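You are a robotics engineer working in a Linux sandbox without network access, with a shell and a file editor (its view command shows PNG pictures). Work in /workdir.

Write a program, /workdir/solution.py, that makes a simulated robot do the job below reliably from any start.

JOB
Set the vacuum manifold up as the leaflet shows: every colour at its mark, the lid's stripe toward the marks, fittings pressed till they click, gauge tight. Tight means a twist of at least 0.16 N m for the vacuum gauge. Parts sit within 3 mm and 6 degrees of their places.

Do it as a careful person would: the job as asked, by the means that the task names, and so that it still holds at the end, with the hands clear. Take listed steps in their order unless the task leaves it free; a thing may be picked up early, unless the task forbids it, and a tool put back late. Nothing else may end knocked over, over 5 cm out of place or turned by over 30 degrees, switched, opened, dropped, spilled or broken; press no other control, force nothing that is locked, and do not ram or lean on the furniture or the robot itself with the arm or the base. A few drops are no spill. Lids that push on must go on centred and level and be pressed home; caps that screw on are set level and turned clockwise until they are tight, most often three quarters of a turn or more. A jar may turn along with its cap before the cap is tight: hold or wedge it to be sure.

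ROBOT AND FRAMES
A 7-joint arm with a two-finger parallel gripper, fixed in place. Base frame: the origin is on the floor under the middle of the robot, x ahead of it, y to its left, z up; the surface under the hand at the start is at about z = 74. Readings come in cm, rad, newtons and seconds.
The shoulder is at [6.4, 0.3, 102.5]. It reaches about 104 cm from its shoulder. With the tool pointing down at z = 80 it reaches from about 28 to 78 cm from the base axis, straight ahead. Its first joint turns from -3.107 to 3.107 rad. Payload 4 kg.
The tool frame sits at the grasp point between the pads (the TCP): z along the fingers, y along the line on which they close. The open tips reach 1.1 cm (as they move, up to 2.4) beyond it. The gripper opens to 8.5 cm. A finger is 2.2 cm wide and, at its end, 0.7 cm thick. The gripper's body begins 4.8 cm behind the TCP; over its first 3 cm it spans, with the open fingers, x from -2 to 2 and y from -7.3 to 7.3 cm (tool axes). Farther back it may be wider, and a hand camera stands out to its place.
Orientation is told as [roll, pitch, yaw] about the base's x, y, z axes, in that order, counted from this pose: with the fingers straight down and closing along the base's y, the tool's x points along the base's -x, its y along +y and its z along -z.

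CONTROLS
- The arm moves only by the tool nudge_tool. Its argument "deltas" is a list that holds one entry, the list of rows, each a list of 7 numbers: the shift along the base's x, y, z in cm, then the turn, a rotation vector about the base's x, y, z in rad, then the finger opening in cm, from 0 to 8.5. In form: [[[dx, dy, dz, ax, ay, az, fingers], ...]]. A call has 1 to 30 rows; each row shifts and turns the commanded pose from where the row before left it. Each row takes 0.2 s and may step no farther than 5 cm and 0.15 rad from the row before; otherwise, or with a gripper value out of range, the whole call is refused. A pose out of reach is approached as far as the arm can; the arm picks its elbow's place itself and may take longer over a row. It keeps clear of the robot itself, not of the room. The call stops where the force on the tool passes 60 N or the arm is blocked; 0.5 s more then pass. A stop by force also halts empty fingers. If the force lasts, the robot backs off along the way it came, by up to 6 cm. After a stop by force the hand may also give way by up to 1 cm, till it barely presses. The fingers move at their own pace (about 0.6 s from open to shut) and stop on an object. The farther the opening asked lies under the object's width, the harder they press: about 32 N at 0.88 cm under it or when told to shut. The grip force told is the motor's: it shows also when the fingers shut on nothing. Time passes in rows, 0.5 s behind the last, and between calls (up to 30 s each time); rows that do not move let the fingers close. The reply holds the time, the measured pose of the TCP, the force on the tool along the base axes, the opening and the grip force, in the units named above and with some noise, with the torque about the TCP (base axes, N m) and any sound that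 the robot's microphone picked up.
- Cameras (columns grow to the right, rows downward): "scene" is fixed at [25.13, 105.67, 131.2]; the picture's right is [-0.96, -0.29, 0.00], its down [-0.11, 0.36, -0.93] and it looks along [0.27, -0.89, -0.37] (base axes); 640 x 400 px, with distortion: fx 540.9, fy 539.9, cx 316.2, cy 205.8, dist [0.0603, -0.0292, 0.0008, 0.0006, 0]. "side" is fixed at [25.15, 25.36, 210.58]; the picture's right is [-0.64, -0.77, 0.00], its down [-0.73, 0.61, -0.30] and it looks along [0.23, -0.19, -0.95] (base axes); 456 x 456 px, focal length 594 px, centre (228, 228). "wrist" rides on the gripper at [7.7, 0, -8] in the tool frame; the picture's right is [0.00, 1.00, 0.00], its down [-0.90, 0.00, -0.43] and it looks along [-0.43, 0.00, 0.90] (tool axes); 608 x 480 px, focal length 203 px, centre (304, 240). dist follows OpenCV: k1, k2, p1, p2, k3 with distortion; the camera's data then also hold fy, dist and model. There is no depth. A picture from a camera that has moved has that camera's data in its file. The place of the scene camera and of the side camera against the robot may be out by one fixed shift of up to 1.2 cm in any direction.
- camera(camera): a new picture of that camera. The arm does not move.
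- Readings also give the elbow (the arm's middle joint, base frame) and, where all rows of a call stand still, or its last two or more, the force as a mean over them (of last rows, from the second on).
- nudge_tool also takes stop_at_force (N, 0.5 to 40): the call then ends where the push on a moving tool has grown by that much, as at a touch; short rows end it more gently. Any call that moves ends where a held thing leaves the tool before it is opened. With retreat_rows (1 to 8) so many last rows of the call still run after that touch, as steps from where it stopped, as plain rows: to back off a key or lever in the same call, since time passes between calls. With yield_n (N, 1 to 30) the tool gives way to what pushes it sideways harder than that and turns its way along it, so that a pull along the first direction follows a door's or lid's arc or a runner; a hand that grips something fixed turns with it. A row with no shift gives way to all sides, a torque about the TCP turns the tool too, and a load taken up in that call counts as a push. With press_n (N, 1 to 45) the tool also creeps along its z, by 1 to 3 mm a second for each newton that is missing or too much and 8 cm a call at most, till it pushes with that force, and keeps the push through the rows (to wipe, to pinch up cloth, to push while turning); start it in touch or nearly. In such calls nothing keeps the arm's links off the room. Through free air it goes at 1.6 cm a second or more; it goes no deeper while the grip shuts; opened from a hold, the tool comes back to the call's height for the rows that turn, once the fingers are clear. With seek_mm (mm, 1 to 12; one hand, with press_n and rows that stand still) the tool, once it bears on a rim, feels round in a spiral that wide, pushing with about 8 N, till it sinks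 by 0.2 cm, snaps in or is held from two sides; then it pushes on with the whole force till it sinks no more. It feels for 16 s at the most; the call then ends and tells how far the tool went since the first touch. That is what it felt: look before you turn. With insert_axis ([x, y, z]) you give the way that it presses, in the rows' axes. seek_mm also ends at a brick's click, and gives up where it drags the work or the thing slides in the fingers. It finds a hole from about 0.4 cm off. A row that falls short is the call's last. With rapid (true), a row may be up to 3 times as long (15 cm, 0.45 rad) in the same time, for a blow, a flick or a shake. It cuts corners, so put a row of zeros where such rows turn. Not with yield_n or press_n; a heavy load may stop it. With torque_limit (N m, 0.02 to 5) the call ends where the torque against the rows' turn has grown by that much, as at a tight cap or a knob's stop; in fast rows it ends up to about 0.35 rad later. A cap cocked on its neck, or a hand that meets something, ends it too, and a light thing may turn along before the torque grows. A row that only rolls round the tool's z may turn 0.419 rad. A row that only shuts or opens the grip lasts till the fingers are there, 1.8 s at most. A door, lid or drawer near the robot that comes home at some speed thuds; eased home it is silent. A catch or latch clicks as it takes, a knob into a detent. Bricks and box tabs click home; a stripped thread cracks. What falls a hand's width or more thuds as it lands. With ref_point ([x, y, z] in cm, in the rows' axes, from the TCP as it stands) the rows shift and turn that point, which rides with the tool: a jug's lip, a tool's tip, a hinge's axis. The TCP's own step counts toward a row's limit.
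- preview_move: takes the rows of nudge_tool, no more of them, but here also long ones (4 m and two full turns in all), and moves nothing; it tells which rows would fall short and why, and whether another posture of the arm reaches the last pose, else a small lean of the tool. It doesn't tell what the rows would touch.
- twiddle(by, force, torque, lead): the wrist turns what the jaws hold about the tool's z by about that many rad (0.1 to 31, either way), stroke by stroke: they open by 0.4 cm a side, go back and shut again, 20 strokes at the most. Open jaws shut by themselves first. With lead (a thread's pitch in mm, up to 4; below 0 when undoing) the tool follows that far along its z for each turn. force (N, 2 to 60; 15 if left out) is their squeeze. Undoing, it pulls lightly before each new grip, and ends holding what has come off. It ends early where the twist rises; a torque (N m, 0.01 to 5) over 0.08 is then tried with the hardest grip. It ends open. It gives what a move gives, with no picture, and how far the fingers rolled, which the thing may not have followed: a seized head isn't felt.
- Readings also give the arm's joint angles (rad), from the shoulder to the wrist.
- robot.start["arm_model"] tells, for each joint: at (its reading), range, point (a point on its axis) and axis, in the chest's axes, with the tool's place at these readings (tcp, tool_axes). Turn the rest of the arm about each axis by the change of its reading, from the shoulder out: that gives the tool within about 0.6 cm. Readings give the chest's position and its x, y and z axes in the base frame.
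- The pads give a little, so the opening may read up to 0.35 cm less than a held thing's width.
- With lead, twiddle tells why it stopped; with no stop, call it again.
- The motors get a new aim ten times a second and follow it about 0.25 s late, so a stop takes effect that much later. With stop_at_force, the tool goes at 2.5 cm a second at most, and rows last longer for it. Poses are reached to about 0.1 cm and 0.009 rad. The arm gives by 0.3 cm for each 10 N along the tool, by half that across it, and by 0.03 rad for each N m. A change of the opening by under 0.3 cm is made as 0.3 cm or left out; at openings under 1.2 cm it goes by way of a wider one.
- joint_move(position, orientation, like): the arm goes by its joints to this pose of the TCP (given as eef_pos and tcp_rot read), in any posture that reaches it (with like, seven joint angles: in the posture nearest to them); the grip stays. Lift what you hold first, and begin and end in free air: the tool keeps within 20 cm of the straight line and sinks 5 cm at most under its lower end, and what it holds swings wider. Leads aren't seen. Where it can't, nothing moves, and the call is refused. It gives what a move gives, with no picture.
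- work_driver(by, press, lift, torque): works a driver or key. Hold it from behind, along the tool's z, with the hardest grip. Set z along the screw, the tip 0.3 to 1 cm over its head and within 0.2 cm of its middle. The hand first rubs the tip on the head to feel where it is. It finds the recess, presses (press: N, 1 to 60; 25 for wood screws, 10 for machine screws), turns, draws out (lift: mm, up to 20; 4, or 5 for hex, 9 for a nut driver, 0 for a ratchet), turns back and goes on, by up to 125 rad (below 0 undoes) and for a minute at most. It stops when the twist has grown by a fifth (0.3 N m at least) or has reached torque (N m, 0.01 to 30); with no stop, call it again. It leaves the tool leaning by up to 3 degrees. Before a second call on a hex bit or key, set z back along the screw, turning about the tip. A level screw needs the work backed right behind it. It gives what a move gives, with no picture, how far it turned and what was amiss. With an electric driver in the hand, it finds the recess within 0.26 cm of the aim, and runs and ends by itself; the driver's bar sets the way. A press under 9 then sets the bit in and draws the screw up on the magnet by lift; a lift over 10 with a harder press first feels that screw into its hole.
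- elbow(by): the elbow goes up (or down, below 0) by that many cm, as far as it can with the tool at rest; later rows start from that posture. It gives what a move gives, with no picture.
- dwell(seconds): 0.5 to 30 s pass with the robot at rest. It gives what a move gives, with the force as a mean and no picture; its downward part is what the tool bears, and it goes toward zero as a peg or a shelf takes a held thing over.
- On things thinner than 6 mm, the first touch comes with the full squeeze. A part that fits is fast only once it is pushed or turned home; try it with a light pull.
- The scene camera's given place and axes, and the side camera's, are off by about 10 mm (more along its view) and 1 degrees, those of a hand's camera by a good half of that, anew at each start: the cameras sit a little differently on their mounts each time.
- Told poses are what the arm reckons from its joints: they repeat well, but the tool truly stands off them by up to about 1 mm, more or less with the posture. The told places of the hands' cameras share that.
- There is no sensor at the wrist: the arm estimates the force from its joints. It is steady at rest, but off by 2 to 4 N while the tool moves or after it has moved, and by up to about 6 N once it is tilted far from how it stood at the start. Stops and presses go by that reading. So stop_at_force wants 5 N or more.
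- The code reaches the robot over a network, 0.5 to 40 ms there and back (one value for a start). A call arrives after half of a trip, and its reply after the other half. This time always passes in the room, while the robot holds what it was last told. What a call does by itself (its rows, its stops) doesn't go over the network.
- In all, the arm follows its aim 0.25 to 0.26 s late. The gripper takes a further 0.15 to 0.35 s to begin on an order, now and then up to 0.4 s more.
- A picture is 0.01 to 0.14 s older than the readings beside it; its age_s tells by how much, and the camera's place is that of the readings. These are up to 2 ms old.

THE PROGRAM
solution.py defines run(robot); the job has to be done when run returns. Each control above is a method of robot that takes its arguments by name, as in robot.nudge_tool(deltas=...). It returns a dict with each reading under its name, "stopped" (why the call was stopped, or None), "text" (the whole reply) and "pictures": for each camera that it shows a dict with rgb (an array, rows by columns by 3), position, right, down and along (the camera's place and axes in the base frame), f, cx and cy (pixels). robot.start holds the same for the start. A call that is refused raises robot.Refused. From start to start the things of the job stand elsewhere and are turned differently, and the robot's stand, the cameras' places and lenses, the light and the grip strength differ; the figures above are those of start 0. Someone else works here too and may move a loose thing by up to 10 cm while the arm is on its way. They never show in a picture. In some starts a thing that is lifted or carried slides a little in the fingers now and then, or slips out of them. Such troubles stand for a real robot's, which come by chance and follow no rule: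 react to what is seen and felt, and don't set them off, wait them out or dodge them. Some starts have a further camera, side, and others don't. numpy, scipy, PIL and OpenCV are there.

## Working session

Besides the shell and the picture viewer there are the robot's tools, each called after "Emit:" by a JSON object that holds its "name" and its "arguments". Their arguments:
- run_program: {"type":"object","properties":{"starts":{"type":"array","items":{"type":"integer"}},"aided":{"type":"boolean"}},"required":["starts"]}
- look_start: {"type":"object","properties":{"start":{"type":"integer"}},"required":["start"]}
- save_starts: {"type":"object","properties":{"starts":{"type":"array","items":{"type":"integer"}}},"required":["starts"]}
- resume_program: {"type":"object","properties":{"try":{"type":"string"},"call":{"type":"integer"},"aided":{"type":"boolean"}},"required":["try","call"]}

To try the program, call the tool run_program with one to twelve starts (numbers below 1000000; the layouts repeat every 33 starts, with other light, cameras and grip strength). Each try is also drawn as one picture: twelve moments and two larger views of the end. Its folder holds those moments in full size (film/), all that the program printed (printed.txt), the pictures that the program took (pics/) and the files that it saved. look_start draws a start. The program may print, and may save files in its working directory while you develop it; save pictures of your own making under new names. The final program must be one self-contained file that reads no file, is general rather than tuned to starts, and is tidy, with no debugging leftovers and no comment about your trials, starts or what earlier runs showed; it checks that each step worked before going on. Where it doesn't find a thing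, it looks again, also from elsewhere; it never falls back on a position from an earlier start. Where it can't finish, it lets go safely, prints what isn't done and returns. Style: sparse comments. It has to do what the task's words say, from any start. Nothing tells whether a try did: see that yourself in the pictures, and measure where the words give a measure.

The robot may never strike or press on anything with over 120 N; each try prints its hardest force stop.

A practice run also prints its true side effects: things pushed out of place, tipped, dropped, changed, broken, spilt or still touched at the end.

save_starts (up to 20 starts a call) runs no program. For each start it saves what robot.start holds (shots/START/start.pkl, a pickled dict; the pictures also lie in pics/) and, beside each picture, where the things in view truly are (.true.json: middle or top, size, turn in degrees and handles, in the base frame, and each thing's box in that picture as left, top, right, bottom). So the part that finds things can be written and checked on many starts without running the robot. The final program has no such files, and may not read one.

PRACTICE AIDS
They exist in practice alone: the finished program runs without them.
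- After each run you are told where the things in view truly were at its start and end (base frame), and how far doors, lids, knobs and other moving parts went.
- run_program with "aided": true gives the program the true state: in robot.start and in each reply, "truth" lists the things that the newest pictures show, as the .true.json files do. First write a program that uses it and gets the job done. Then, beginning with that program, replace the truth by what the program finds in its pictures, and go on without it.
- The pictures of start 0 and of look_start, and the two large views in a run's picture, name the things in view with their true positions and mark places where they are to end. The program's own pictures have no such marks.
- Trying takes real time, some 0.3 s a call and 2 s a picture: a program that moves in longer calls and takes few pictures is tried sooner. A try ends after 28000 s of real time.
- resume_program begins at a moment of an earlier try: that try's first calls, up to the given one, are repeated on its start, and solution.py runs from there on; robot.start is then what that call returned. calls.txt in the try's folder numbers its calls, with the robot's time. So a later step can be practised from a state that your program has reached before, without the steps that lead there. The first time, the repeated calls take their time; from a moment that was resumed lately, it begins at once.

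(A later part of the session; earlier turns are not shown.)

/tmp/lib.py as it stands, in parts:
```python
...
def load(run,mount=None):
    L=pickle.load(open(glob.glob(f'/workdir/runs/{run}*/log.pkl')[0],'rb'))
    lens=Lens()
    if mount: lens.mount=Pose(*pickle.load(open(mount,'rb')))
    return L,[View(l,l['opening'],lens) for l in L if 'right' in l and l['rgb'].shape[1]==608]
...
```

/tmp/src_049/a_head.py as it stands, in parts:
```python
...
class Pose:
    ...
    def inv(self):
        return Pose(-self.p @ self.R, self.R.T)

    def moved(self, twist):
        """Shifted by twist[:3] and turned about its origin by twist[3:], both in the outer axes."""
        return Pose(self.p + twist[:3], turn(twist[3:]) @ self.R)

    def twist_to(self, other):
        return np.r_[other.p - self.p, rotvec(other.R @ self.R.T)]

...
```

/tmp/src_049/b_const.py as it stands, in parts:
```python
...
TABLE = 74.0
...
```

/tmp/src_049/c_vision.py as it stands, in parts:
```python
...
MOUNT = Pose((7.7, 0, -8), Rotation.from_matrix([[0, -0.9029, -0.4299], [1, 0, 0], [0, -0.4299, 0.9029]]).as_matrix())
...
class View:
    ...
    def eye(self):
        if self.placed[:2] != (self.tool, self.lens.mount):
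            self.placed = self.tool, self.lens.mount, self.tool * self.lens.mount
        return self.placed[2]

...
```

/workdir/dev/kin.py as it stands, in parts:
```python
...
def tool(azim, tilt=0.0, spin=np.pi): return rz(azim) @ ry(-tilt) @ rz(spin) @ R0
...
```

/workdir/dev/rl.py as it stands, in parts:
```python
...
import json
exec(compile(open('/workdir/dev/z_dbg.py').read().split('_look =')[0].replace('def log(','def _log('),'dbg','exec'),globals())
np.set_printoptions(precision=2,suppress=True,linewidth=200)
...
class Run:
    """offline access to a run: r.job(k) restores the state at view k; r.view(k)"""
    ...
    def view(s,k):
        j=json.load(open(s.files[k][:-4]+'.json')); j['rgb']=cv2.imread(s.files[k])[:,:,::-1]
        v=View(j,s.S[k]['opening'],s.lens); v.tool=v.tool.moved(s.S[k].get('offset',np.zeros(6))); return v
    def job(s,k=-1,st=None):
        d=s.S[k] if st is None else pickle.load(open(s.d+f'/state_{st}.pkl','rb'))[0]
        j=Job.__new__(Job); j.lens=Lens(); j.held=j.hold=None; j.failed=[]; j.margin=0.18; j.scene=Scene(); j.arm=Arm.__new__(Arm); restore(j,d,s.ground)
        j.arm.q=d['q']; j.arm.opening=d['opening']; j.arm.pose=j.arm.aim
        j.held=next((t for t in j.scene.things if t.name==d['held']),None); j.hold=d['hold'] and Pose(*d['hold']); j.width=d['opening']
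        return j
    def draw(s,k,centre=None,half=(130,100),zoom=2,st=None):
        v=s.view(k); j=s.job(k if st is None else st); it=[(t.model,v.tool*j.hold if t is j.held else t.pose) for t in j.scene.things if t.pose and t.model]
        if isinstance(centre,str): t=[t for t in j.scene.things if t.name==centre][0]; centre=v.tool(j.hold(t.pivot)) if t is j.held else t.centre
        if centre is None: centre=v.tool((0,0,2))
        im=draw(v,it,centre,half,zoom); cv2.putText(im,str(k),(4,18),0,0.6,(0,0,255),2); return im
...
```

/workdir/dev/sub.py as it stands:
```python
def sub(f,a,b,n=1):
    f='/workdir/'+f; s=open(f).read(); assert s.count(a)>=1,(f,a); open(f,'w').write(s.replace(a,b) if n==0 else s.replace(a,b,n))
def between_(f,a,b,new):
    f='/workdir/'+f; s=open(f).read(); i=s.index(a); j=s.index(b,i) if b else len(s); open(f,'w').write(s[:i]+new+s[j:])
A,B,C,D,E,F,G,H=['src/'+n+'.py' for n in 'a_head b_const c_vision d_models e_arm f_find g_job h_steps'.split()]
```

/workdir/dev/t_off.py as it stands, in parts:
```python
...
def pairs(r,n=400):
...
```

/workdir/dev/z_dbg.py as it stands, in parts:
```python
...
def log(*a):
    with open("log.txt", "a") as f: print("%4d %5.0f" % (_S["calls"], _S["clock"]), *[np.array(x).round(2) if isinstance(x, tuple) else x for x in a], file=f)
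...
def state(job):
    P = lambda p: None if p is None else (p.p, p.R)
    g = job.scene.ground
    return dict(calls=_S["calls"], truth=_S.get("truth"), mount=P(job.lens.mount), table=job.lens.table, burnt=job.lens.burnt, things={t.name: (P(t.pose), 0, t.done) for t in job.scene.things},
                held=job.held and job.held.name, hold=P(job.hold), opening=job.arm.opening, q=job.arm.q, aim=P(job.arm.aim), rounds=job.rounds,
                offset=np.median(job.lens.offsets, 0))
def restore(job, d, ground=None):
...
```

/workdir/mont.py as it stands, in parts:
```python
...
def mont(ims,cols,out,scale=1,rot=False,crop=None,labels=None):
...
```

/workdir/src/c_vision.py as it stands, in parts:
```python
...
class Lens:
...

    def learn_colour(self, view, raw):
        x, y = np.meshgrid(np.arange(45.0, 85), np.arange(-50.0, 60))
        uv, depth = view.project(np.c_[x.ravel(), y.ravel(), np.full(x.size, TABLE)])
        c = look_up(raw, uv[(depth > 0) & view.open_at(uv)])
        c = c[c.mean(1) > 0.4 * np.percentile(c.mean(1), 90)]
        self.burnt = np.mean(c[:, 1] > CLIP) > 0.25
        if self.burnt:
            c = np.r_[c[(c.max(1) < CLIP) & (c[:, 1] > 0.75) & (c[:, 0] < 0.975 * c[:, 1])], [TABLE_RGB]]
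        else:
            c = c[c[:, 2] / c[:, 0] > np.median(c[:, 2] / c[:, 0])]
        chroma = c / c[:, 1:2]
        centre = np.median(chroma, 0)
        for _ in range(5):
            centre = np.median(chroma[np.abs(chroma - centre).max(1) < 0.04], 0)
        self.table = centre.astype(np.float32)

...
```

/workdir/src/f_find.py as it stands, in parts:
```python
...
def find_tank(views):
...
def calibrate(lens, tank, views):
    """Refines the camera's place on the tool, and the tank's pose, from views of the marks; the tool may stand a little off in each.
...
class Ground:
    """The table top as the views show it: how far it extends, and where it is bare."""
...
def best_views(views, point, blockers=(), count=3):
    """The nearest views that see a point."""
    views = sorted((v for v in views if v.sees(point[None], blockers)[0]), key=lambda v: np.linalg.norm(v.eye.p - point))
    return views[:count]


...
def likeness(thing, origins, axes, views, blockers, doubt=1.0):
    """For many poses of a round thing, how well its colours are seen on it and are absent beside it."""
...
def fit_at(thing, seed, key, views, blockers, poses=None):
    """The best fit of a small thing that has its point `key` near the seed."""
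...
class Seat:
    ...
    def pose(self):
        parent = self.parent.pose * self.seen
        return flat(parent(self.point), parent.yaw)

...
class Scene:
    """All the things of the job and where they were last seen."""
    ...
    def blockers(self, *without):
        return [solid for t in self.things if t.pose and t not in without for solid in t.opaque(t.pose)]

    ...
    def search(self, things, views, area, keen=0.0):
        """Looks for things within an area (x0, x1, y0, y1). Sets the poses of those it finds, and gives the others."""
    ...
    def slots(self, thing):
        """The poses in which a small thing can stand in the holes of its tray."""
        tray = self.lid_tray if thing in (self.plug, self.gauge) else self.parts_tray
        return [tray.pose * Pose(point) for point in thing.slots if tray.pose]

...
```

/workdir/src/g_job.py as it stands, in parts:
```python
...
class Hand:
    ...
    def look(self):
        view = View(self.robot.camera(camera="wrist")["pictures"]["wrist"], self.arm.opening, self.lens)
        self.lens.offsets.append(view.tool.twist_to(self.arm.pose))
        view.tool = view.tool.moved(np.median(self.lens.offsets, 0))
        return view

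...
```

```bash
cd /workdir/dev; python3 - <<'E'
from sub import *
sub(C,'''    def learn_colour(self, view, raw):''','''    def tool_pose(self, told, measured):
        """Moves the tool pose that a picture tells by as much as such poses differ from the measured ones, in the tool's axes and in the room's."""
        self.offsets.append((np.c_[told.R, np.eye(3)], told.twist_to(measured)))
        axes, twists = map(np.array, zip(*self.offsets))
        shifts = np.linalg.lstsq(np.vstack(axes), twists[:, :3].ravel(), rcond=None)[0]
        self.last = np.r_[axes[-1] @ shifts, np.median(twists[:, 3:], 0)]  #DBG
        return told.moved(np.r_[axes[-1] @ shifts, np.median(twists[:, 3:], 0)])

    def learn_colour(self, view, raw):''')
sub(G,'''        self.lens.offsets.append(view.tool.twist_to(self.arm.pose))
        view.tool = view.tool.moved(np.median(self.lens.offsets, 0))
''','''        view.tool = self.lens.tool_pose(view.tool, self.arm.pose)
''')
sub('dev/z_dbg.py',"offset=np.median(job.lens.offsets, 0))","offset=job.lens.last)")
E
cat lib.py | head -20; cat > t_cal2.py <<'E'
from t_off import *
def truth(n):
    for k in range(1000,1080):
        if k%33==n%33:
            t=json.load(open(f'/workdir/shots/{k}/pics/000_wrist.true.json'))['things'][0]; assert 'tank' in t['name']; return t
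L=[]; lib.log=lambda *a: L.append(a); R=[]
for name in sys.argv[1:]:
    name=os.path.basename(name); r=Run(name); n=[i for i,l in enumerate(open(r.d+'/log.txt')) if 'calibrated' in l]
    if len(n)!=2: continue
    lines=open(r.d+'/log.txt').readlines(); first=sum('  look' in l for l in lines[:n[0]]); second=sum('  look' in l for l in lines[:n[1]])
    t=truth(int(name.split('start')[1])); old=Pose(*r.S[second]['things']['tank'][0]); out=[np.degrees(old.yaw)-t['yaw']]
    r.lens.mount=MOUNT; views=[r.view(k) for k in range(second)]
    for v,(p,told) in zip(views,pairs(r,second)): v.tool=r.lens.tool_pose(told*MOUNT.inv(),p)
    p=find_tank(views[:1]) or find_tank(views)
    p+=(TABLE-p.p[2])*Z
    p,ok=calibrate(r.lens,p,views[:first]); out.append(np.degrees(p.yaw)-t['yaw'])
    p,ok=calibrate(r.lens,p,views); out.append(np.degrees(p.yaw)-t['yaw']); R.append(out)
    print(name,np.array(out),p((3.1,-0.35,0))[:2]-t['centre'][:2],L[-1][1],L[-1][2],*L[-1][5:7],'%.2f %.2f'%(L[-1][7].max(),L[-1][8].max()))
print(np.mean(R,0),np.std(R,0))
E
python3 t_cal2.py /workdir/runs/048* /workdir/runs/049* /workdir/runs/046*
```

```text
import sys,glob,pickle,os
sys.path.insert(0,'/workdir')
_ns={}
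for _f in sorted(glob.glob('/workdir/src/[a-y]_*.py')):
    exec(compile(open(_f).read(),_f,'exec'),globals())
from mont import mont
np.set_printoptions(precision=3,suppress=True,linewidth=200)
def draw(view,items,centre=None,half=40,zoom=5,blockers=()):
    im=np.clip(view.rgb*255,0,255).astype(np.uint8)[:,:,::-1]
    if centre is None: c=view.centre; 
    else: c=view.project(centre)[0]
    hx,hy=(half,half) if np.isscalar(half) else half
    M=np.array([[zoom,0,zoom*(hx-c[0])],[0,zoom,zoom*(hy-c[1])]],float)
    im=cv2.warpAffine(im,M,(int(2*hx*zoom),int(2*hy*zoom)),flags=cv2.INTER_CUBIC)
    for model,pose in items:
        P,uv,n,o=outline(model,pose,view,1.5,blockers)
        for u in uv@M[:,:2].T+M[:,2]: cv2.circle(im,(int(round(u[0])),int(round(u[1]))),1 if zoom>2 else 0,(255,0,255),-1)
    return im
from scipy.optimize import least_squares
def hull_dist(view,pts,uv):
048_start200 [-0.46 -0.58 -0.27] [0.   0.16] 10 True [ 7.37 -0.71 -8.77] [ 0.05  0.2  -0.37] 0.39 0.03
048_start203 [-0.62 -0.6  -0.5 ] [-0.05  0.07] 10 True [ 7.4  -0.66 -7.3 ] [ 0.23  0.27 -0.13] 0.26 0.04
048_start205 [-0.64 -0.81 -0.38] [-0.09  0.05] 9 True [ 8.12 -0.06 -9.4 ] [-0.03  0.74 -0.3 ] 0.24 0.07
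048_start207 [-2.55 -0.4  -0.19] [-0.04  0.05] 9 True [ 8.13 -0.05 -9.34] [-0.    0.02 -0.11] 0.19 0.05
048_start213 [-0.1   0.   -0.07] [0.03 0.08] 8 True [ 6.97  0.16 -7.95] [ 0.15 -0.1  -0.19] 0.26 0.10
048_start220 [-1.56 -1.06 -0.44] [-0.06  0.18] 9 True [ 7.72 -0.37 -8.45] [-0.48  0.35 -0.21] 0.37 0.07
048_start229 [0.28 0.14 0.27] [-0.08  0.08] 10 True [ 7.87 -0.16 -7.83] [ 0.06  0.49 -0.08] 0.39 0.04
049_start203 [-0.47 -0.59 -0.46] [-0.03  0.07] 10 True [ 7.39 -0.66 -7.3 ] [ 0.24  0.29 -0.2 ] 0.26 0.03
049_start207 [-0.29 -0.41 -0.28] [-0.04  0.04] 9 True [ 8.09 -0.07 -9.33] [ 0.09  0.04 -0.02] 0.18 0.05
049_start210 [-0.03  0.04 -0.04] [0.02 0.05] 9 True [ 7.51 -0.44 -7.54] [-0.4   0.61  0.06] 0.37 0.05
049_start211 [0.59 0.21 0.59] [0.04 0.06] 10 True [ 7.69  0.39 -7.54] [-0.51 -0.27 -0.2 ] 0.26 0.13
049_start223 [-0.22 -0.12 -0.21] [ 0.05 -0.14] 8 True [ 8.33 -0.2  -8.23] [0.05 0.21 0.22] 0.34 0.04
049_start224 [-0.18 -0.14 -0.17] [-0.03  0.08] 9 True [ 7.36 -0.22 -8.01] [-0.41 -0.78  0.14] 0.27 0.06
049_start226 [-0.35  0.15 -0.36] [ 0.03 -0.09] 10 True [ 7.84  0.44 -8.52] [0.13 0.4  1.01] 0.29 0.04
046_start47 [-0.23 -0.46 -0.01] [-0.03  0.14] 10 True [ 8.25 -0.5  -8.03] [-0.24  0.47 -0.43] 0.34 0.07
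046_start49 [0.19 0.07 0.1 ] [-0.14  0.03] 10 True [ 7.36 -0.14 -7.23] [-0.13 -0.39  0.63] 0.46 0.05
046_start57 [-0.63 -0.29 -0.11] [-0.05  0.08] 10 True [ 7.61 -0.08 -7.81] [0.2  0.2  0.15] 0.24 0.09
046_start60 [-0.21 -0.11 -0.22] [0.  0.1] 10 True [ 7.72  0.23 -6.63] [-0.4  -0.31  0.42] 0.38 0.04
046_start62 [0.32 0.28 0.35] [-0.04  0.22] 10 True [ 7.13 -0.38 -6.87] [ 0.06 -0.08 -0.09] 0.33 0.04
046_start63 [ 0.1  -0.1   0.03] [0.02 0.13] 10 True [ 7.54  0.18 -6.55] [ 0.38 -0.07 -0.15] 0.36 0.05
046_start65 [-0.46 -0.62 -0.44] [-0.05  0.03] 9 True [ 7.04 -0.33 -8.19] [-0.68  0.05 -0.02] 0.45 0.06
[-0.36 -0.26 -0.13] [0.66 0.36 0.28]
```

```bash
cd /workdir; for n in 213 214 215 216 217 218 219 220 221 222; do grep "^$n " runs/049_start207/replies.txt | sed -E 's/\| (joints allow|chest)[^|]*//g' | cut -c1-420; done; ls runs/049_start207/film; cd dev; python3 - <<'E'
from rl import *
r=Run('049_start207')
ks=[k for k,s in enumerate(r.S) if 205<=s['calls']<=228]; print(ks,[r.S[k]['calls'] for k in ks])
mont([cv2.imread(r.files[k]) for k in ks[:6]],3,'/workdir/v/a.png')
E
```

```text
213 nudge_tool {} 8 clock: 520.4 | eef_pos: [54.46, 32.75, 82.39] | tcp_rot: [0.005, -0.003, -2.642] | force: [1.4, -2.2, 0.1] | torque: [0.11, 0.19, 0.03] | opening: 8.53 | gripper_force: 0.1 | joint angles: [0.595, 0.86, 0.0, 1.265, 0.005, 1.021, -0.099] | elbow: [32.71, 17.4, 129.9] 
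214 camera {'camera': 'wrist'} 0 taken
215 nudge_tool {} 4 clock: 521.8 | eef_pos: [57.13, 23.79, 83.4] | tcp_rot: [-0.036, 0.022, -2.623] | force: [-3.9, 32.3, 10.9] | torque: [0.08, 0.1, -0.09] | opening: 8.56 | gripper_force: 1.0 | joint angles: [0.386, 0.791, -0.045, 1.381, -0.009, 0.951, 0.108] | elbow: [33.92, 10.72, 132.11] 
216 camera {'camera': 'wrist'} 0 taken
217 nudge_tool {} 1 clock: 534.0 | eef_pos: [57.2, 23.67, 83.65] | tcp_rot: [-0.043, 0.035, -2.618] | force: [-5.1, 28.8, 15.2] | mean force: [-5.21, 28.98, 14.07] | torque: [0.55, 0.54, 0.22] | opening: 3.16 | gripper_force: 15.7 | joint angles: [0.374, 0.784, -0.052, 1.391, -0.012, 0.939, 0.12] | elbow: [33.81, 10.31, 132.29] 
218 nudge_tool {} 22 clock: 538.9 | eef_pos: [62.0, 30.55, 87.68] | tcp_rot: [0.002, 0.0, 0.0] | force: [2.1, -3.0, 0.3] | torque: [0.23, 0.23, 0.15] | opening: 2.68 | gripper_force: 0.1 | joint angles: [0.272, 1.004, -0.616, 0.922, 0.522, 1.342, 2.379] | elbow: [40.21, 8.8, 125.39] | heard: thud
219 nudge_tool {} 2 clock: 539.8 | eef_pos: [61.98, 30.54, 87.7] | tcp_rot: [0.002, -0.002, -0.002] | force: [1.7, -3.5, 1.1] | mean force: [1.69, -3.61, 1.11] | torque: [0.28, 0.2, 0.14] | opening: 2.68 | gripper_force: 0.0 | joint angles: [0.272, 1.004, -0.614, 0.923, 0.522, 1.342, 2.375] | elbow: [40.21, 8.8, 125.39] 
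220 camera {'camera': 'wrist'} 0 taken
221 nudge_tool {} 1 clock: 541.0 | eef_pos: [61.98, 30.54, 87.7] | tcp_rot: [0.002, -0.002, -0.002] | force: [1.8, -3.6, 1.3] | mean force: [1.74, -3.59, 1.25] | torque: [0.31, 0.2, 0.13] | opening: 3.28 | gripper_force: 0.0 | joint angles: [0.272, 1.004, -0.614, 0.923, 0.522, 1.342, 2.375] | elbow: [40.21, 8.8, 125.39] 
222 nudge_tool {} 2 clock: 541.9 | eef_pos: [61.92, 30.54, 94.75] | tcp_rot: [0.004, -0.002, -0.002] | force: [2.0, -2.0, 0.1] | torque: [0.13, 0.2, 0.13] | opening: 3.28 | gripper_force: 0.0 | joint angles: [0.293, 0.949, -0.627, 0.792, 0.496, 1.506, 2.416] | elbow: [38.68, 9.21, 127.29] 
00_0s.png
01_96s.png
02_150s.png
03_346s.png
04_479s.png
05_743s.png
06_1017s.png
07_1468s.png
08_1715s.png
09_2120s.png
10_2478s.png
11_2924s.png
[52, 53, 54, 55, 56, 57, 58] [210, 212, 214, 216, 220, 225, 227]
```

View /workdir/v/a.png

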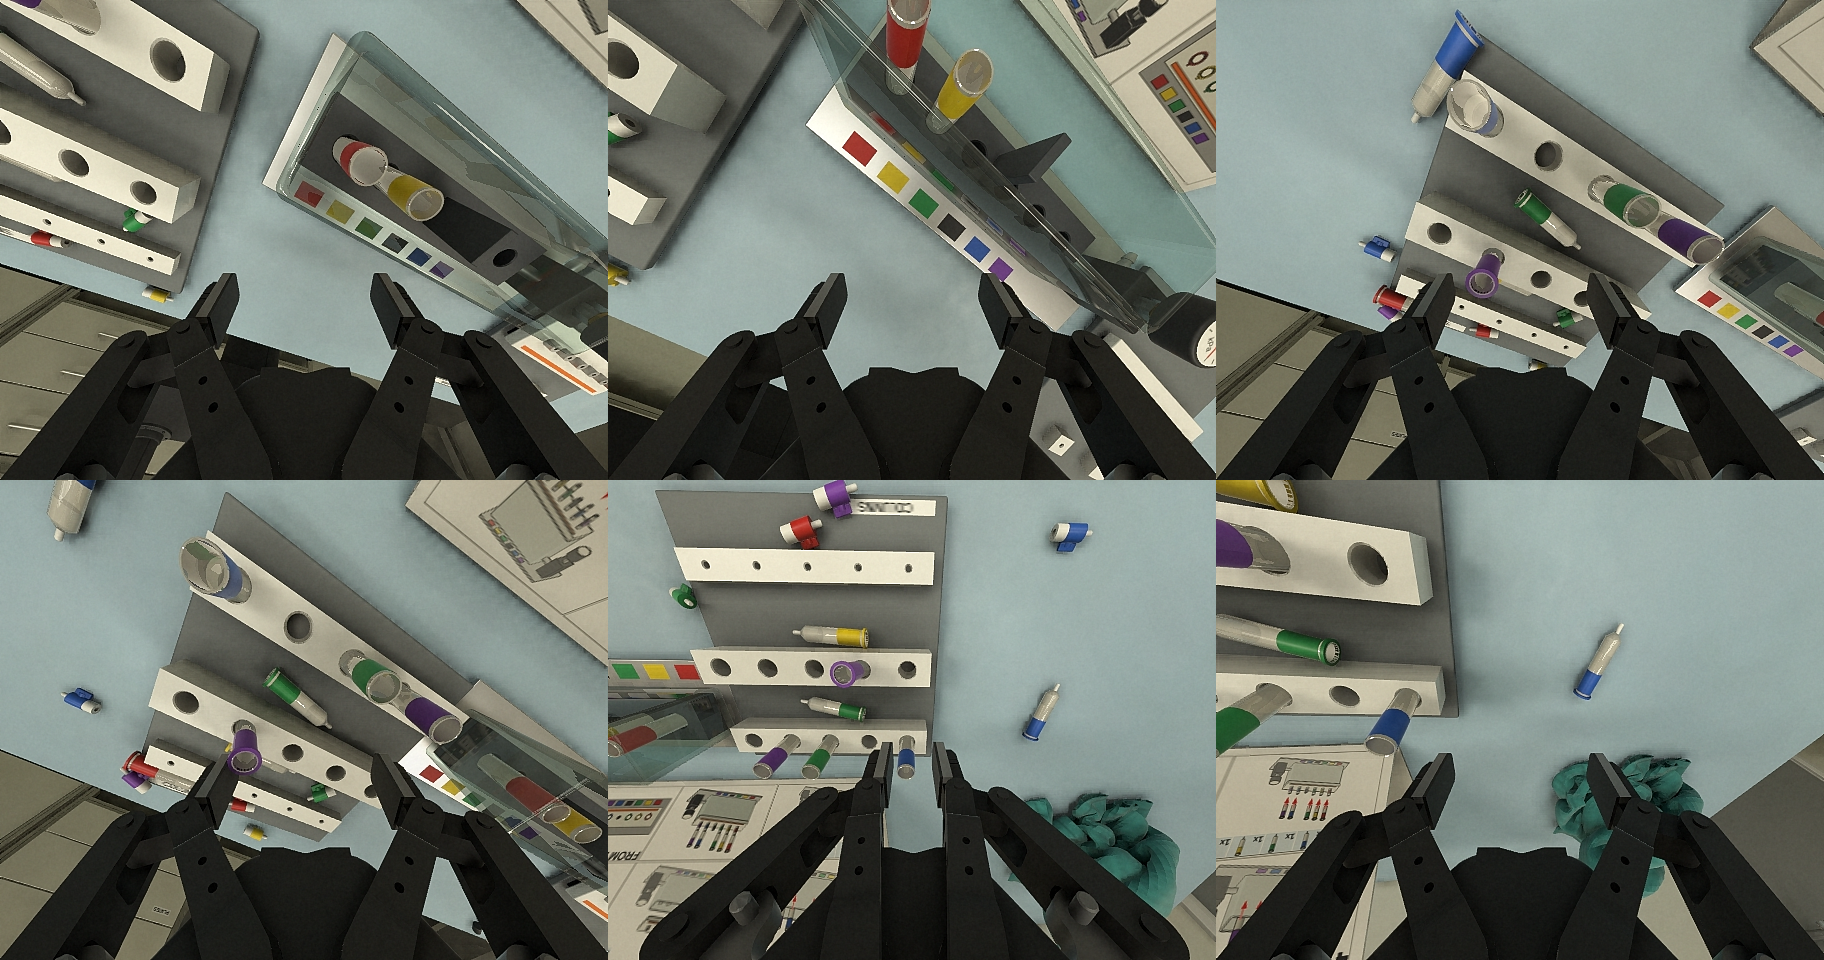

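```bash
cd /workdir; grep -H "[0-9] missing \[" runs/03[5-9]*/log.txt runs/04*/log.txt | sed -E 's/runs.//; s/.log.txt: +[0-9]+ +[0-9]+//' | grep -v "missing \[\]" ; grep -l "[0-9] missing \[" runs/03[5-9]*/log.txt runs/04*/log.txt | wc -l; sed -n 125,196p src/e_arm.py; sed -n 128,175p src/d_models.py; grep -n "class Obstacles" -A48 src/b_const.py
```

```text
035_start42 missing ['purple column']
035_start56 missing ['plug']
036_start52 missing ['purple stopcock']
036_start70 missing ['lid', 'yellow column', 'green column', 'yellow stopcock', 'blue stopcock']
040_start103 missing ['lid']
041_start47 missing ['lid']
041_start49 missing ['parts tray', 'lid', 'gauge', 'red column', 'yellow column', 'green column', 'purple column', 'red stopcock', 'yellow stopcock', 'green stopcock', 'blue stopcock', 'purple stopcock']
046_start49 missing ['gauge']
046_start65 missing ['gauge']
048_start207 missing ['purple column']
049_start207 missing ['purple column']
049_start224 missing ['rack']
49
        except self.robot.Refused:
            return False


def reachable(pose):
    q = postures(pose, np.array([-0.5, 0, 0.5]))[0]
    return len(q) > 0 and room(q).max() > 0.12


def drawn_in(pose):
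    """The pose, shifted toward the base as far as it takes to be well in reach."""
    x, y, z = wrist(pose)
    return pose + np.array([x, y, 0]) * min(0, np.sqrt(max(71.5 ** 2 - z * z, 0)) / np.hypot(x, y) - 1)


def leanings(point, spin):
    """Turns of a hand whose fingers come down at a point: upright or leant away from the base, at least as far as it takes to be in reach."""
    outward, excess = heading(point - SHOULDER), np.linalg.norm(wrist(Pose(point + 2 * Z, DOWN))) - 71.6
    if excess < 0:
        return [aimed(spin, lean, outward) for lean in deg([0, 7, 14])]
    return [aimed(spin, excess / HAND / np.cos(a) + more, outward + a) for a, more in deg([(0, 0), (-25, 0), (25, 0), (-50, 0), (50, 0), (0, 7)])]


def eased(pose):
    """The pose, leant away from the base by up to four degrees if it takes that to be in reach."""
    for lean in deg(np.arange(0, 4.1, 0.5)):
        leant = pose * Pose(1.7 * Z, turn(level(heading(pose.p - SHOULDER) - PI / 2) @ pose.R * lean)) * Pose(-1.7 * Z)
        if np.linalg.norm(wrist(leant)) < 71.9 and np.linalg.norm(wrist(leant + 3.5 * Z)) < 72.6:
            break
    return leant


def routes(start, goal, gap):
    """Ways from one pose to another along which gap(pose) stays safe, the shortest first."""
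    tight = [(end.p, gap(end) - 0.1) for end in (start, goal)]

    def safe(pose):
        return gap(pose) > min([1.2] + [least + 0.25 * max(0, np.linalg.norm((pose.p - p)[:2]) - 1) for p, least in tight])

    w = rotvec(goal.R @ start.R.T)
    turns = [[start.R, goal.R]]
    if np.linalg.norm(w) > 0.5:
        spin = 2 * np.arctan2(w[2] * np.tan(np.linalg.norm(w) / 2), np.linalg.norm(w))
        lean = rotvec(turn(-Z * spin) @ goal.R @ start.R.T)
        for whole in (spin, spin - 2 * PI * np.sign(spin)):
            turns.append([turn(Z * whole * t) @ turn(lean * t) @ start.R for t in np.linspace(0, 1, 7)])
        upright = [align(end.R[:, 2], -Z) @ end.R for end in (start, goal)]
        spin = rotvec(upright[1] @ upright[0].T)[2]
        for whole in (spin, spin - 2 * PI * np.sign(spin)):
            turns.append([start.R] + [turn(Z * whole * t) @ upright[0] for t in np.linspace(0, 1, 4)] + [goal.R])
    for rotations in turns:
        ways = []
        for rise in (None, 0, 3, 6, 10, 15):
            ends = [start.p, goal.p] if rise is None else [np.r_[e.p[:2], max(start.p[2], goal.p[2]) + rise] for e in (start, goal)]
            way = [Pose(ends[0] + (ends[1] - ends[0]) * k / (len(rotations) - 1), R) for k, R in enumerate(rotations)]
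            ways.append([drawn_in(pose) for pose in way if min(np.abs(end.twist_to(pose)).max() for end in (start, goal)) > 1e-6] + [goal])
        yield (way for way in ways if all(map(safe, sample([start, *way], 2.0))))


def plans(q, start, goal, gap, then=()):
    """Clear ways that the arm can follow, each with the joint angles at its end and after the poses `then`."""
    ends = []
    for ways in routes(start, goal, gap):
        for way in islice(ways, 1):
            end = track(q, way)
            if end is not None and then:
                end = track(end, list(then))
            if end is not None and all(np.abs(end - other).max() > 0.5 for other in ends):
                ends.append(end)
                yield way, end


    """Something on the table: its picture model, its solid body, and how it can rest."""

    length, radius, pivot, keys = 0.0, 0.0, (0, 0, 0), ()
    colour, spin, least, sure, pitches, facing = None, 1e-4, 0.33, 0.2, (90, 0, -20, 20), 180
    slope = 0.0  # of the axis, when it lies on a level floor

    def __init__(self, name):
        self.name, self.pose, self.seat, self.done, self.was_done = name, None, None, False, False
        self.last = None  # where it was before it went missing

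    def rides_on(self, other):
        return self is other or self.done and self.seat.parent.rides_on(other)

    def stays(self, pose):
        return bool(self.pose) and np.linalg.norm(pose(self.pivot) - self.centre) < 1

    def plumb(self, pose):
        """The nearest pose in which the thing stands upright."""
        return Pose(pose(self.pivot), align(pose.R[:, 2], Z) @ pose.R) * Pose(-np.array(self.pivot))

    def laid(self, pose, floor):
        """The nearest pose in which a round thing lies on a level floor."""
        axis = unit(level(heading(pose.R[:, 2])) + self.slope * Z)
        middle = np.r_[pose(self.pivot)[:2], floor + self.radius + 3 * self.slope]
        return Pose(middle, align(pose.R[:, 2], axis) @ pose.R) * Pose(-np.array(self.pivot))

    def solids(self, pose):
        return [Rod(pose, 0, 0.8, 0.2), Rod(pose, 0.8, self.length, self.radius)]

    def opaque(self, pose):
        return self.solids(pose)

    @lru_cache(None)
    def hull(self):
        return np.concatenate([skin(shape.points, 1.0) for shape in self.model if shape.normal is None])

    def ledges(self):
        """Points that stand out from the grip zone and must stay out from between the pads."""
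        return np.zeros((0, 3))

    def grips(self):
        """Ways to take a round thing across its axis, with the hand toward its top."""
        return round_grips(self, self.lows, self.high)

    def top_grips(self):
        return [grip for grip in self.grips() if grip.pose.R[2, 2] < -0.999]

    def spare_grips(self):
91:class Obstacles:
92-    def __init__(self, solids, floor=TABLE - GIVE):
93-        self.solids, self.floor = solids, floor
94-        self.lo, self.hi = (np.reshape([getattr(s, end) for s in solids], (-1, 3)) for end in ("lo", "hi"))
95-
96-    def gap(self, points, cap=1.5):
97-        """How far the points keep from the table and the solids, up to the cap."""
98-        gap = min(cap, points[:, 2].min() - self.floor)
99-        for k in np.nonzero(((self.lo < points.max(0) + cap) & (self.hi > points.min(0) - cap)).all(1))[0]:
100-            near = points[points[:, 2] < self.hi[k, 2] + cap]
101-            near = near[((near > self.lo[k] - cap) & (near < self.hi[k] + cap)).all(1)]
102-            if len(near):
103-                gap = min(gap, self.solids[k].distance(near).min())
104-        return gap
105-
106-    def hand_gap(self, pose, opening, cap=1.5):
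107-        ends, rest = hand_points(round(opening, 1))
108-        return min(self.gap(pose(ends), cap), self.gap(pose(rest), cap + 0.25) - 0.25)
109-
110-
```

```bash
cd /workdir/dev; cat > t_s207.py <<'E'
from t_off import *
r=Run('049_start207'); r.lens.mount=MOUNT; views=[r.view(k) for k in range(16)]
for v,(p,told) in zip(views,pairs(r,16)): v.tool=r.lens.tool_pose(told*MOUNT.inv(),p)
lib.log=lambda *a:0
p=find_tank(views[:1]); p+=(TABLE-p.p[2])*Z
p,ok=calibrate(r.lens,p,views[:5]); p,ok=calibrate(r.lens,p,views[:11])
s=Scene(); s.tank.pose=p; s.ground=Ground(views[:10]); x,y,_=p.p; area=(x-32,x+30,y-62,y+62)
s.search([s.leaflet],views,(x+7,x+25,y-30,y+30))
s.search([t for t in s.things[2:] if not t.keys or t in s.tubes],views[:10],area)
lib.VERBOSE=1
print([t.name for t in s.search(s.things[2:],views,area,keen=0.08)])
for t in s.things: print(t.name,t.pose and t.pose.p,t.pose and t.pose.R[:,2])
E
python3 t_s207.py | cut -c1-330; python3 - <<'E'
import glob,re,json,numpy as np
# free moves that ended with a large force
for d in sorted(glob.glob('/workdir/runs/04[0-9]*')):
    try: L=open(d+'/replies.txt').readlines()
    except: continue
    out=[]
    for a,b in zip(L,L[1:]):
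        m=re.search(r'force: (\[.*?\])',a)
        if m and ' camera ' in b and 'nudge_tool {}' in a:
            f=np.linalg.norm(json.loads(m.group(1)))
            if f>8: out.append((a.split()[0],round(f)))
    if out: print(d[14:],out)
E
```

```text
FITS pale [[([52, 31, 75], '0.25 0.87 0.43'), ([46, -34, 78], '0.68 0.96 0.82')]]
FITS red [[([43, 40, 76], '0.72 0.90 0.79'), ([44, 30, 76], '0.19 0.79 0.32'), ([43, 40, 76], '0.73 0.90 0.80'), ([43, 40, 76], '0.73 0.90 0.80')], [([43, 41, 76], '0.42 0.78 0.47'), ([43, 31, 76], '0.81 0.87 0.79'), ([43, 41, 76], '0.43 0.77 0.45')]]
FITS yellow [[([51, 33, 76], '0.79 0.88 0.80'), ([39, 23, 75], '0.24 0.74 0.31'), ([51, 33, 76], '0.78 0.88 0.79'), ([51, 33, 76], '0.42 0.83 0.52')], [([51, 34, 76], '0.43 0.78 0.46'), ([39, 21, 75], '0.68 0.85 0.70')]]
FITS green [[([58, 32, 76], '0.64 0.86 0.68'), ([48, 23, 76], '0.21 0.80 0.35'), ([58, 32, 76], '0.65 0.86 0.69'), ([58, 32, 76], '0.51 0.82 0.56')], [([58, 33, 76], '0.37 0.85 0.52'), ([49, 24, 76], '0.71 0.84 0.71'), ([58, 32, 79], '0.24 0.80 0.37')]]
FITS blue [[([47, 43, 74], '0.23 0.76 0.33'), ([63, 43, 75], '0.61 0.89 0.72'), ([47, 42, 76], '0.23 0.77 0.34')], [([47, 44, 75], '0.73 0.88 0.76'), ([64, 43, 76], '0.37 0.74 0.39'), ([47, 44, 75], '0.73 0.88 0.76'), ([63, 42, 79], '0.38 0.75 0.40')]]
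FITS purple [[([42, 40, 76], '0.30 0.81 0.43'), ([41, 42, 76], '0.22 0.75 0.30')], [([41, 41, 76], '0.75 0.87 0.77'), ([54, 35, 80], '0.19 0.77 0.30'), ([41, 41, 76], '0.48 0.86 0.59')]]
FITS dark [[([38, -21, 75], '0.81 0.89 0.82'), ([38, -21, 75], '0.74 0.85 0.72')]]
['purple column']
tank [62.13  2.93 74.  ] [-0.  0.  1.]
leaflet [74.13  5.43 74.  ] [0. 0. 1.]
parts tray [45.7  30.51 73.99] [ 0. -0.  1.]
lid [ 55.05 -30.56  75.06] [0. 0. 1.]
rack [ 65.53 -29.12  75.06] [0. 0. 1.]
lid tray [ 53.74 -31.55  74.  ] [-0. -0.  1.]
gauge [ 45.61 -34.39  75.63] [-0. -0.  1.]
red tube [61.7  34.72 75.39] [ 0. -0.  1.]
yellow tube [61.7  22.12 75.39] [ 0. -0.  1.]
green tube [61.7  30.52 75.39] [ 0. -0.  1.]
blue tube [61.7  38.92 75.39] [ 0. -0.  1.]
purple tube [61.7  26.32 75.39] [ 0. -0.  1.]
red column [43.11 35.51 75.75] [-0.01  1.    0.04]
yellow column [50.57 28.36 75.75] [0.05 1.   0.04]
green column [56.69 27.96 75.75] [0.23 0.97 0.04]
blue column [59.16 44.32 74.17] [ 0.9  -0.34  0.26]
purple column None None
red stopcock [42.66 32.71 75.66] [ 0.28 -0.96 -0.  ]
yellow stopcock [38.97 19.71 74.61] [-0.01  1.   -0.  ]
green stopcock [47.57 24.77 75.66] [ 0.85 -0.52 -0.  ]
blue stopcock [46.98 45.86 74.61] [-0.03 -1.   -0.  ]
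purple stopcock [41.82 42.6  75.66] [-0.47 -0.88 -0.  ]
plug [ 36.77 -22.25  74.6 ] [0.73 0.69 0.  ]
046_start65 [('796', 9)]
049_start207 [('215', 34), ('275', 10), ('293', 9)]
```

```bash
cd /workdir/dev; cat >> t_s207.py <<'E'
t=[c for c in s.columns if c.colour=='purple'][0]
bl=s.blockers(t)
for pose in s.slots(t):
    bv=best_views(views,pose(t.pivot),bl)
    f=fit_at(t,pose(t.pivot),t.pivot,views,bl,[pose])
    print(pose.p,[views.index(v) for v in bv],likeness(t,pose.p[None],pose.R[None,:,2],bv,bl,0.05),f.pose.p,f.pose.R[:,2],f.edges,getattr(f,'like',0),f.count)
pose=s.slots(t)[1] if s.slots(t)[1].p[1]>33 else s.slots(t)[3]
mont([draw(v,[(t.model,pose)],pose(t.pivot),(50,50),4) for v in (views[k] for k in (5,6,11,12,13,14,15,0))],4,'/workdir/v/a.png')
E
python3 t_s207.py | tail -5; sed -n 217,245p ../src/d_models.py
```

```text
[53.7  22.12 75.39] [15, 12, 13] [0.42] [53.83 22.48 75.17] [-0.02 -0.1   0.99] 0.08067537823958491 0.4585738034881877 378
[53.7  26.32 75.39] [15, 12, 13] [0.4] [53.62 26.37 75.39] [ 0.03 -0.01  1.  ] 0.06080605526485088 0.39450398399289627 399
[53.7  30.52 75.39] [15, 13, 12] [0.4] [53.86 30.43 75.4 ] [-0.04  0.    1.  ] 0.05567467381191747 0.4002387548358619 395
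[53.7  34.72 75.39] [13, 14, 15] [0.46] [53.7  34.89 75.41] [ 0.04 -0.08  1.  ] 0.5655939352643209 0.8031955205736194 339
[53.7  38.92 75.39] [14, 13, 15] [0.4] [53.63 38.49 75.05] [0.04 0.08 1.  ] 0.051882744410894424 0.41052929593686394 341
class Column(Thing):
    length, radius, pivot, least = 7.0, 0.76, (0, 0, 4.5), 0.42
    slope, pitches = 0.037, (90, 72, 0, -20, 20)
    width, lows, high = 1.5, (3.4, 4.2, 2.6, 4.9, 1.8), 6.8
    slots = [(BARS[1][0], y, 1.4) for y in BAR_HOLES]

    def __init__(self, colour):
        super().__init__(colour + " column")
        self.colour, self.keys = colour, [(colour, (0, 0, 5.6))]
        tip = Shape(np.r_[ring(0.09, 0.02), ring(0.18, 0.18), ring(0.19, 0.8)], "pale")
        self.model = [tip, drum("pale", 0.8, 1.24, 0.32, 0.73), drum("pale", 1.24, 4.46, 0.74), drum(colour, 4.46, 6.6, 0.755), drum(colour, 6.8, 7.0, 0.95),
                      Shape(ring(0.77, 7.0), "lighter", normal=Z, on=4)]
        self.samples = samples(colour, ("pale", 0.2, 0.8, 0.2), ("pale", 1.2, 3.2, 0.74), ("any", 3.2, 4.4, 0.74), (colour, 4.5, 6.9, 0.75),
                               ends=[(colour, 0.5, 0.8, 7.0, 1)])

    def solids(self, pose):
        return super().solids(pose) + [Rod(pose, 6.75, 7.0, 0.95)]

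    def ledges(self):
        return ring(0.95, 6.8)

    def top_grips(self):
        ways = [(turn(level(a) * lean) @ -Z, level(a), abs(lean)) for lean in deg([0, 10, -10, 20, -20]) for a in deg(np.arange(0, 360, 15))]
        return [Grip(6.9 * Z + 1.5 * along, along, closing, 1.9, 1.5, 6 * lean, by_rim=True) for along, closing, lean in ways]

    def grips(self):
        return self.top_grips() if self.upright else super().grips()
```

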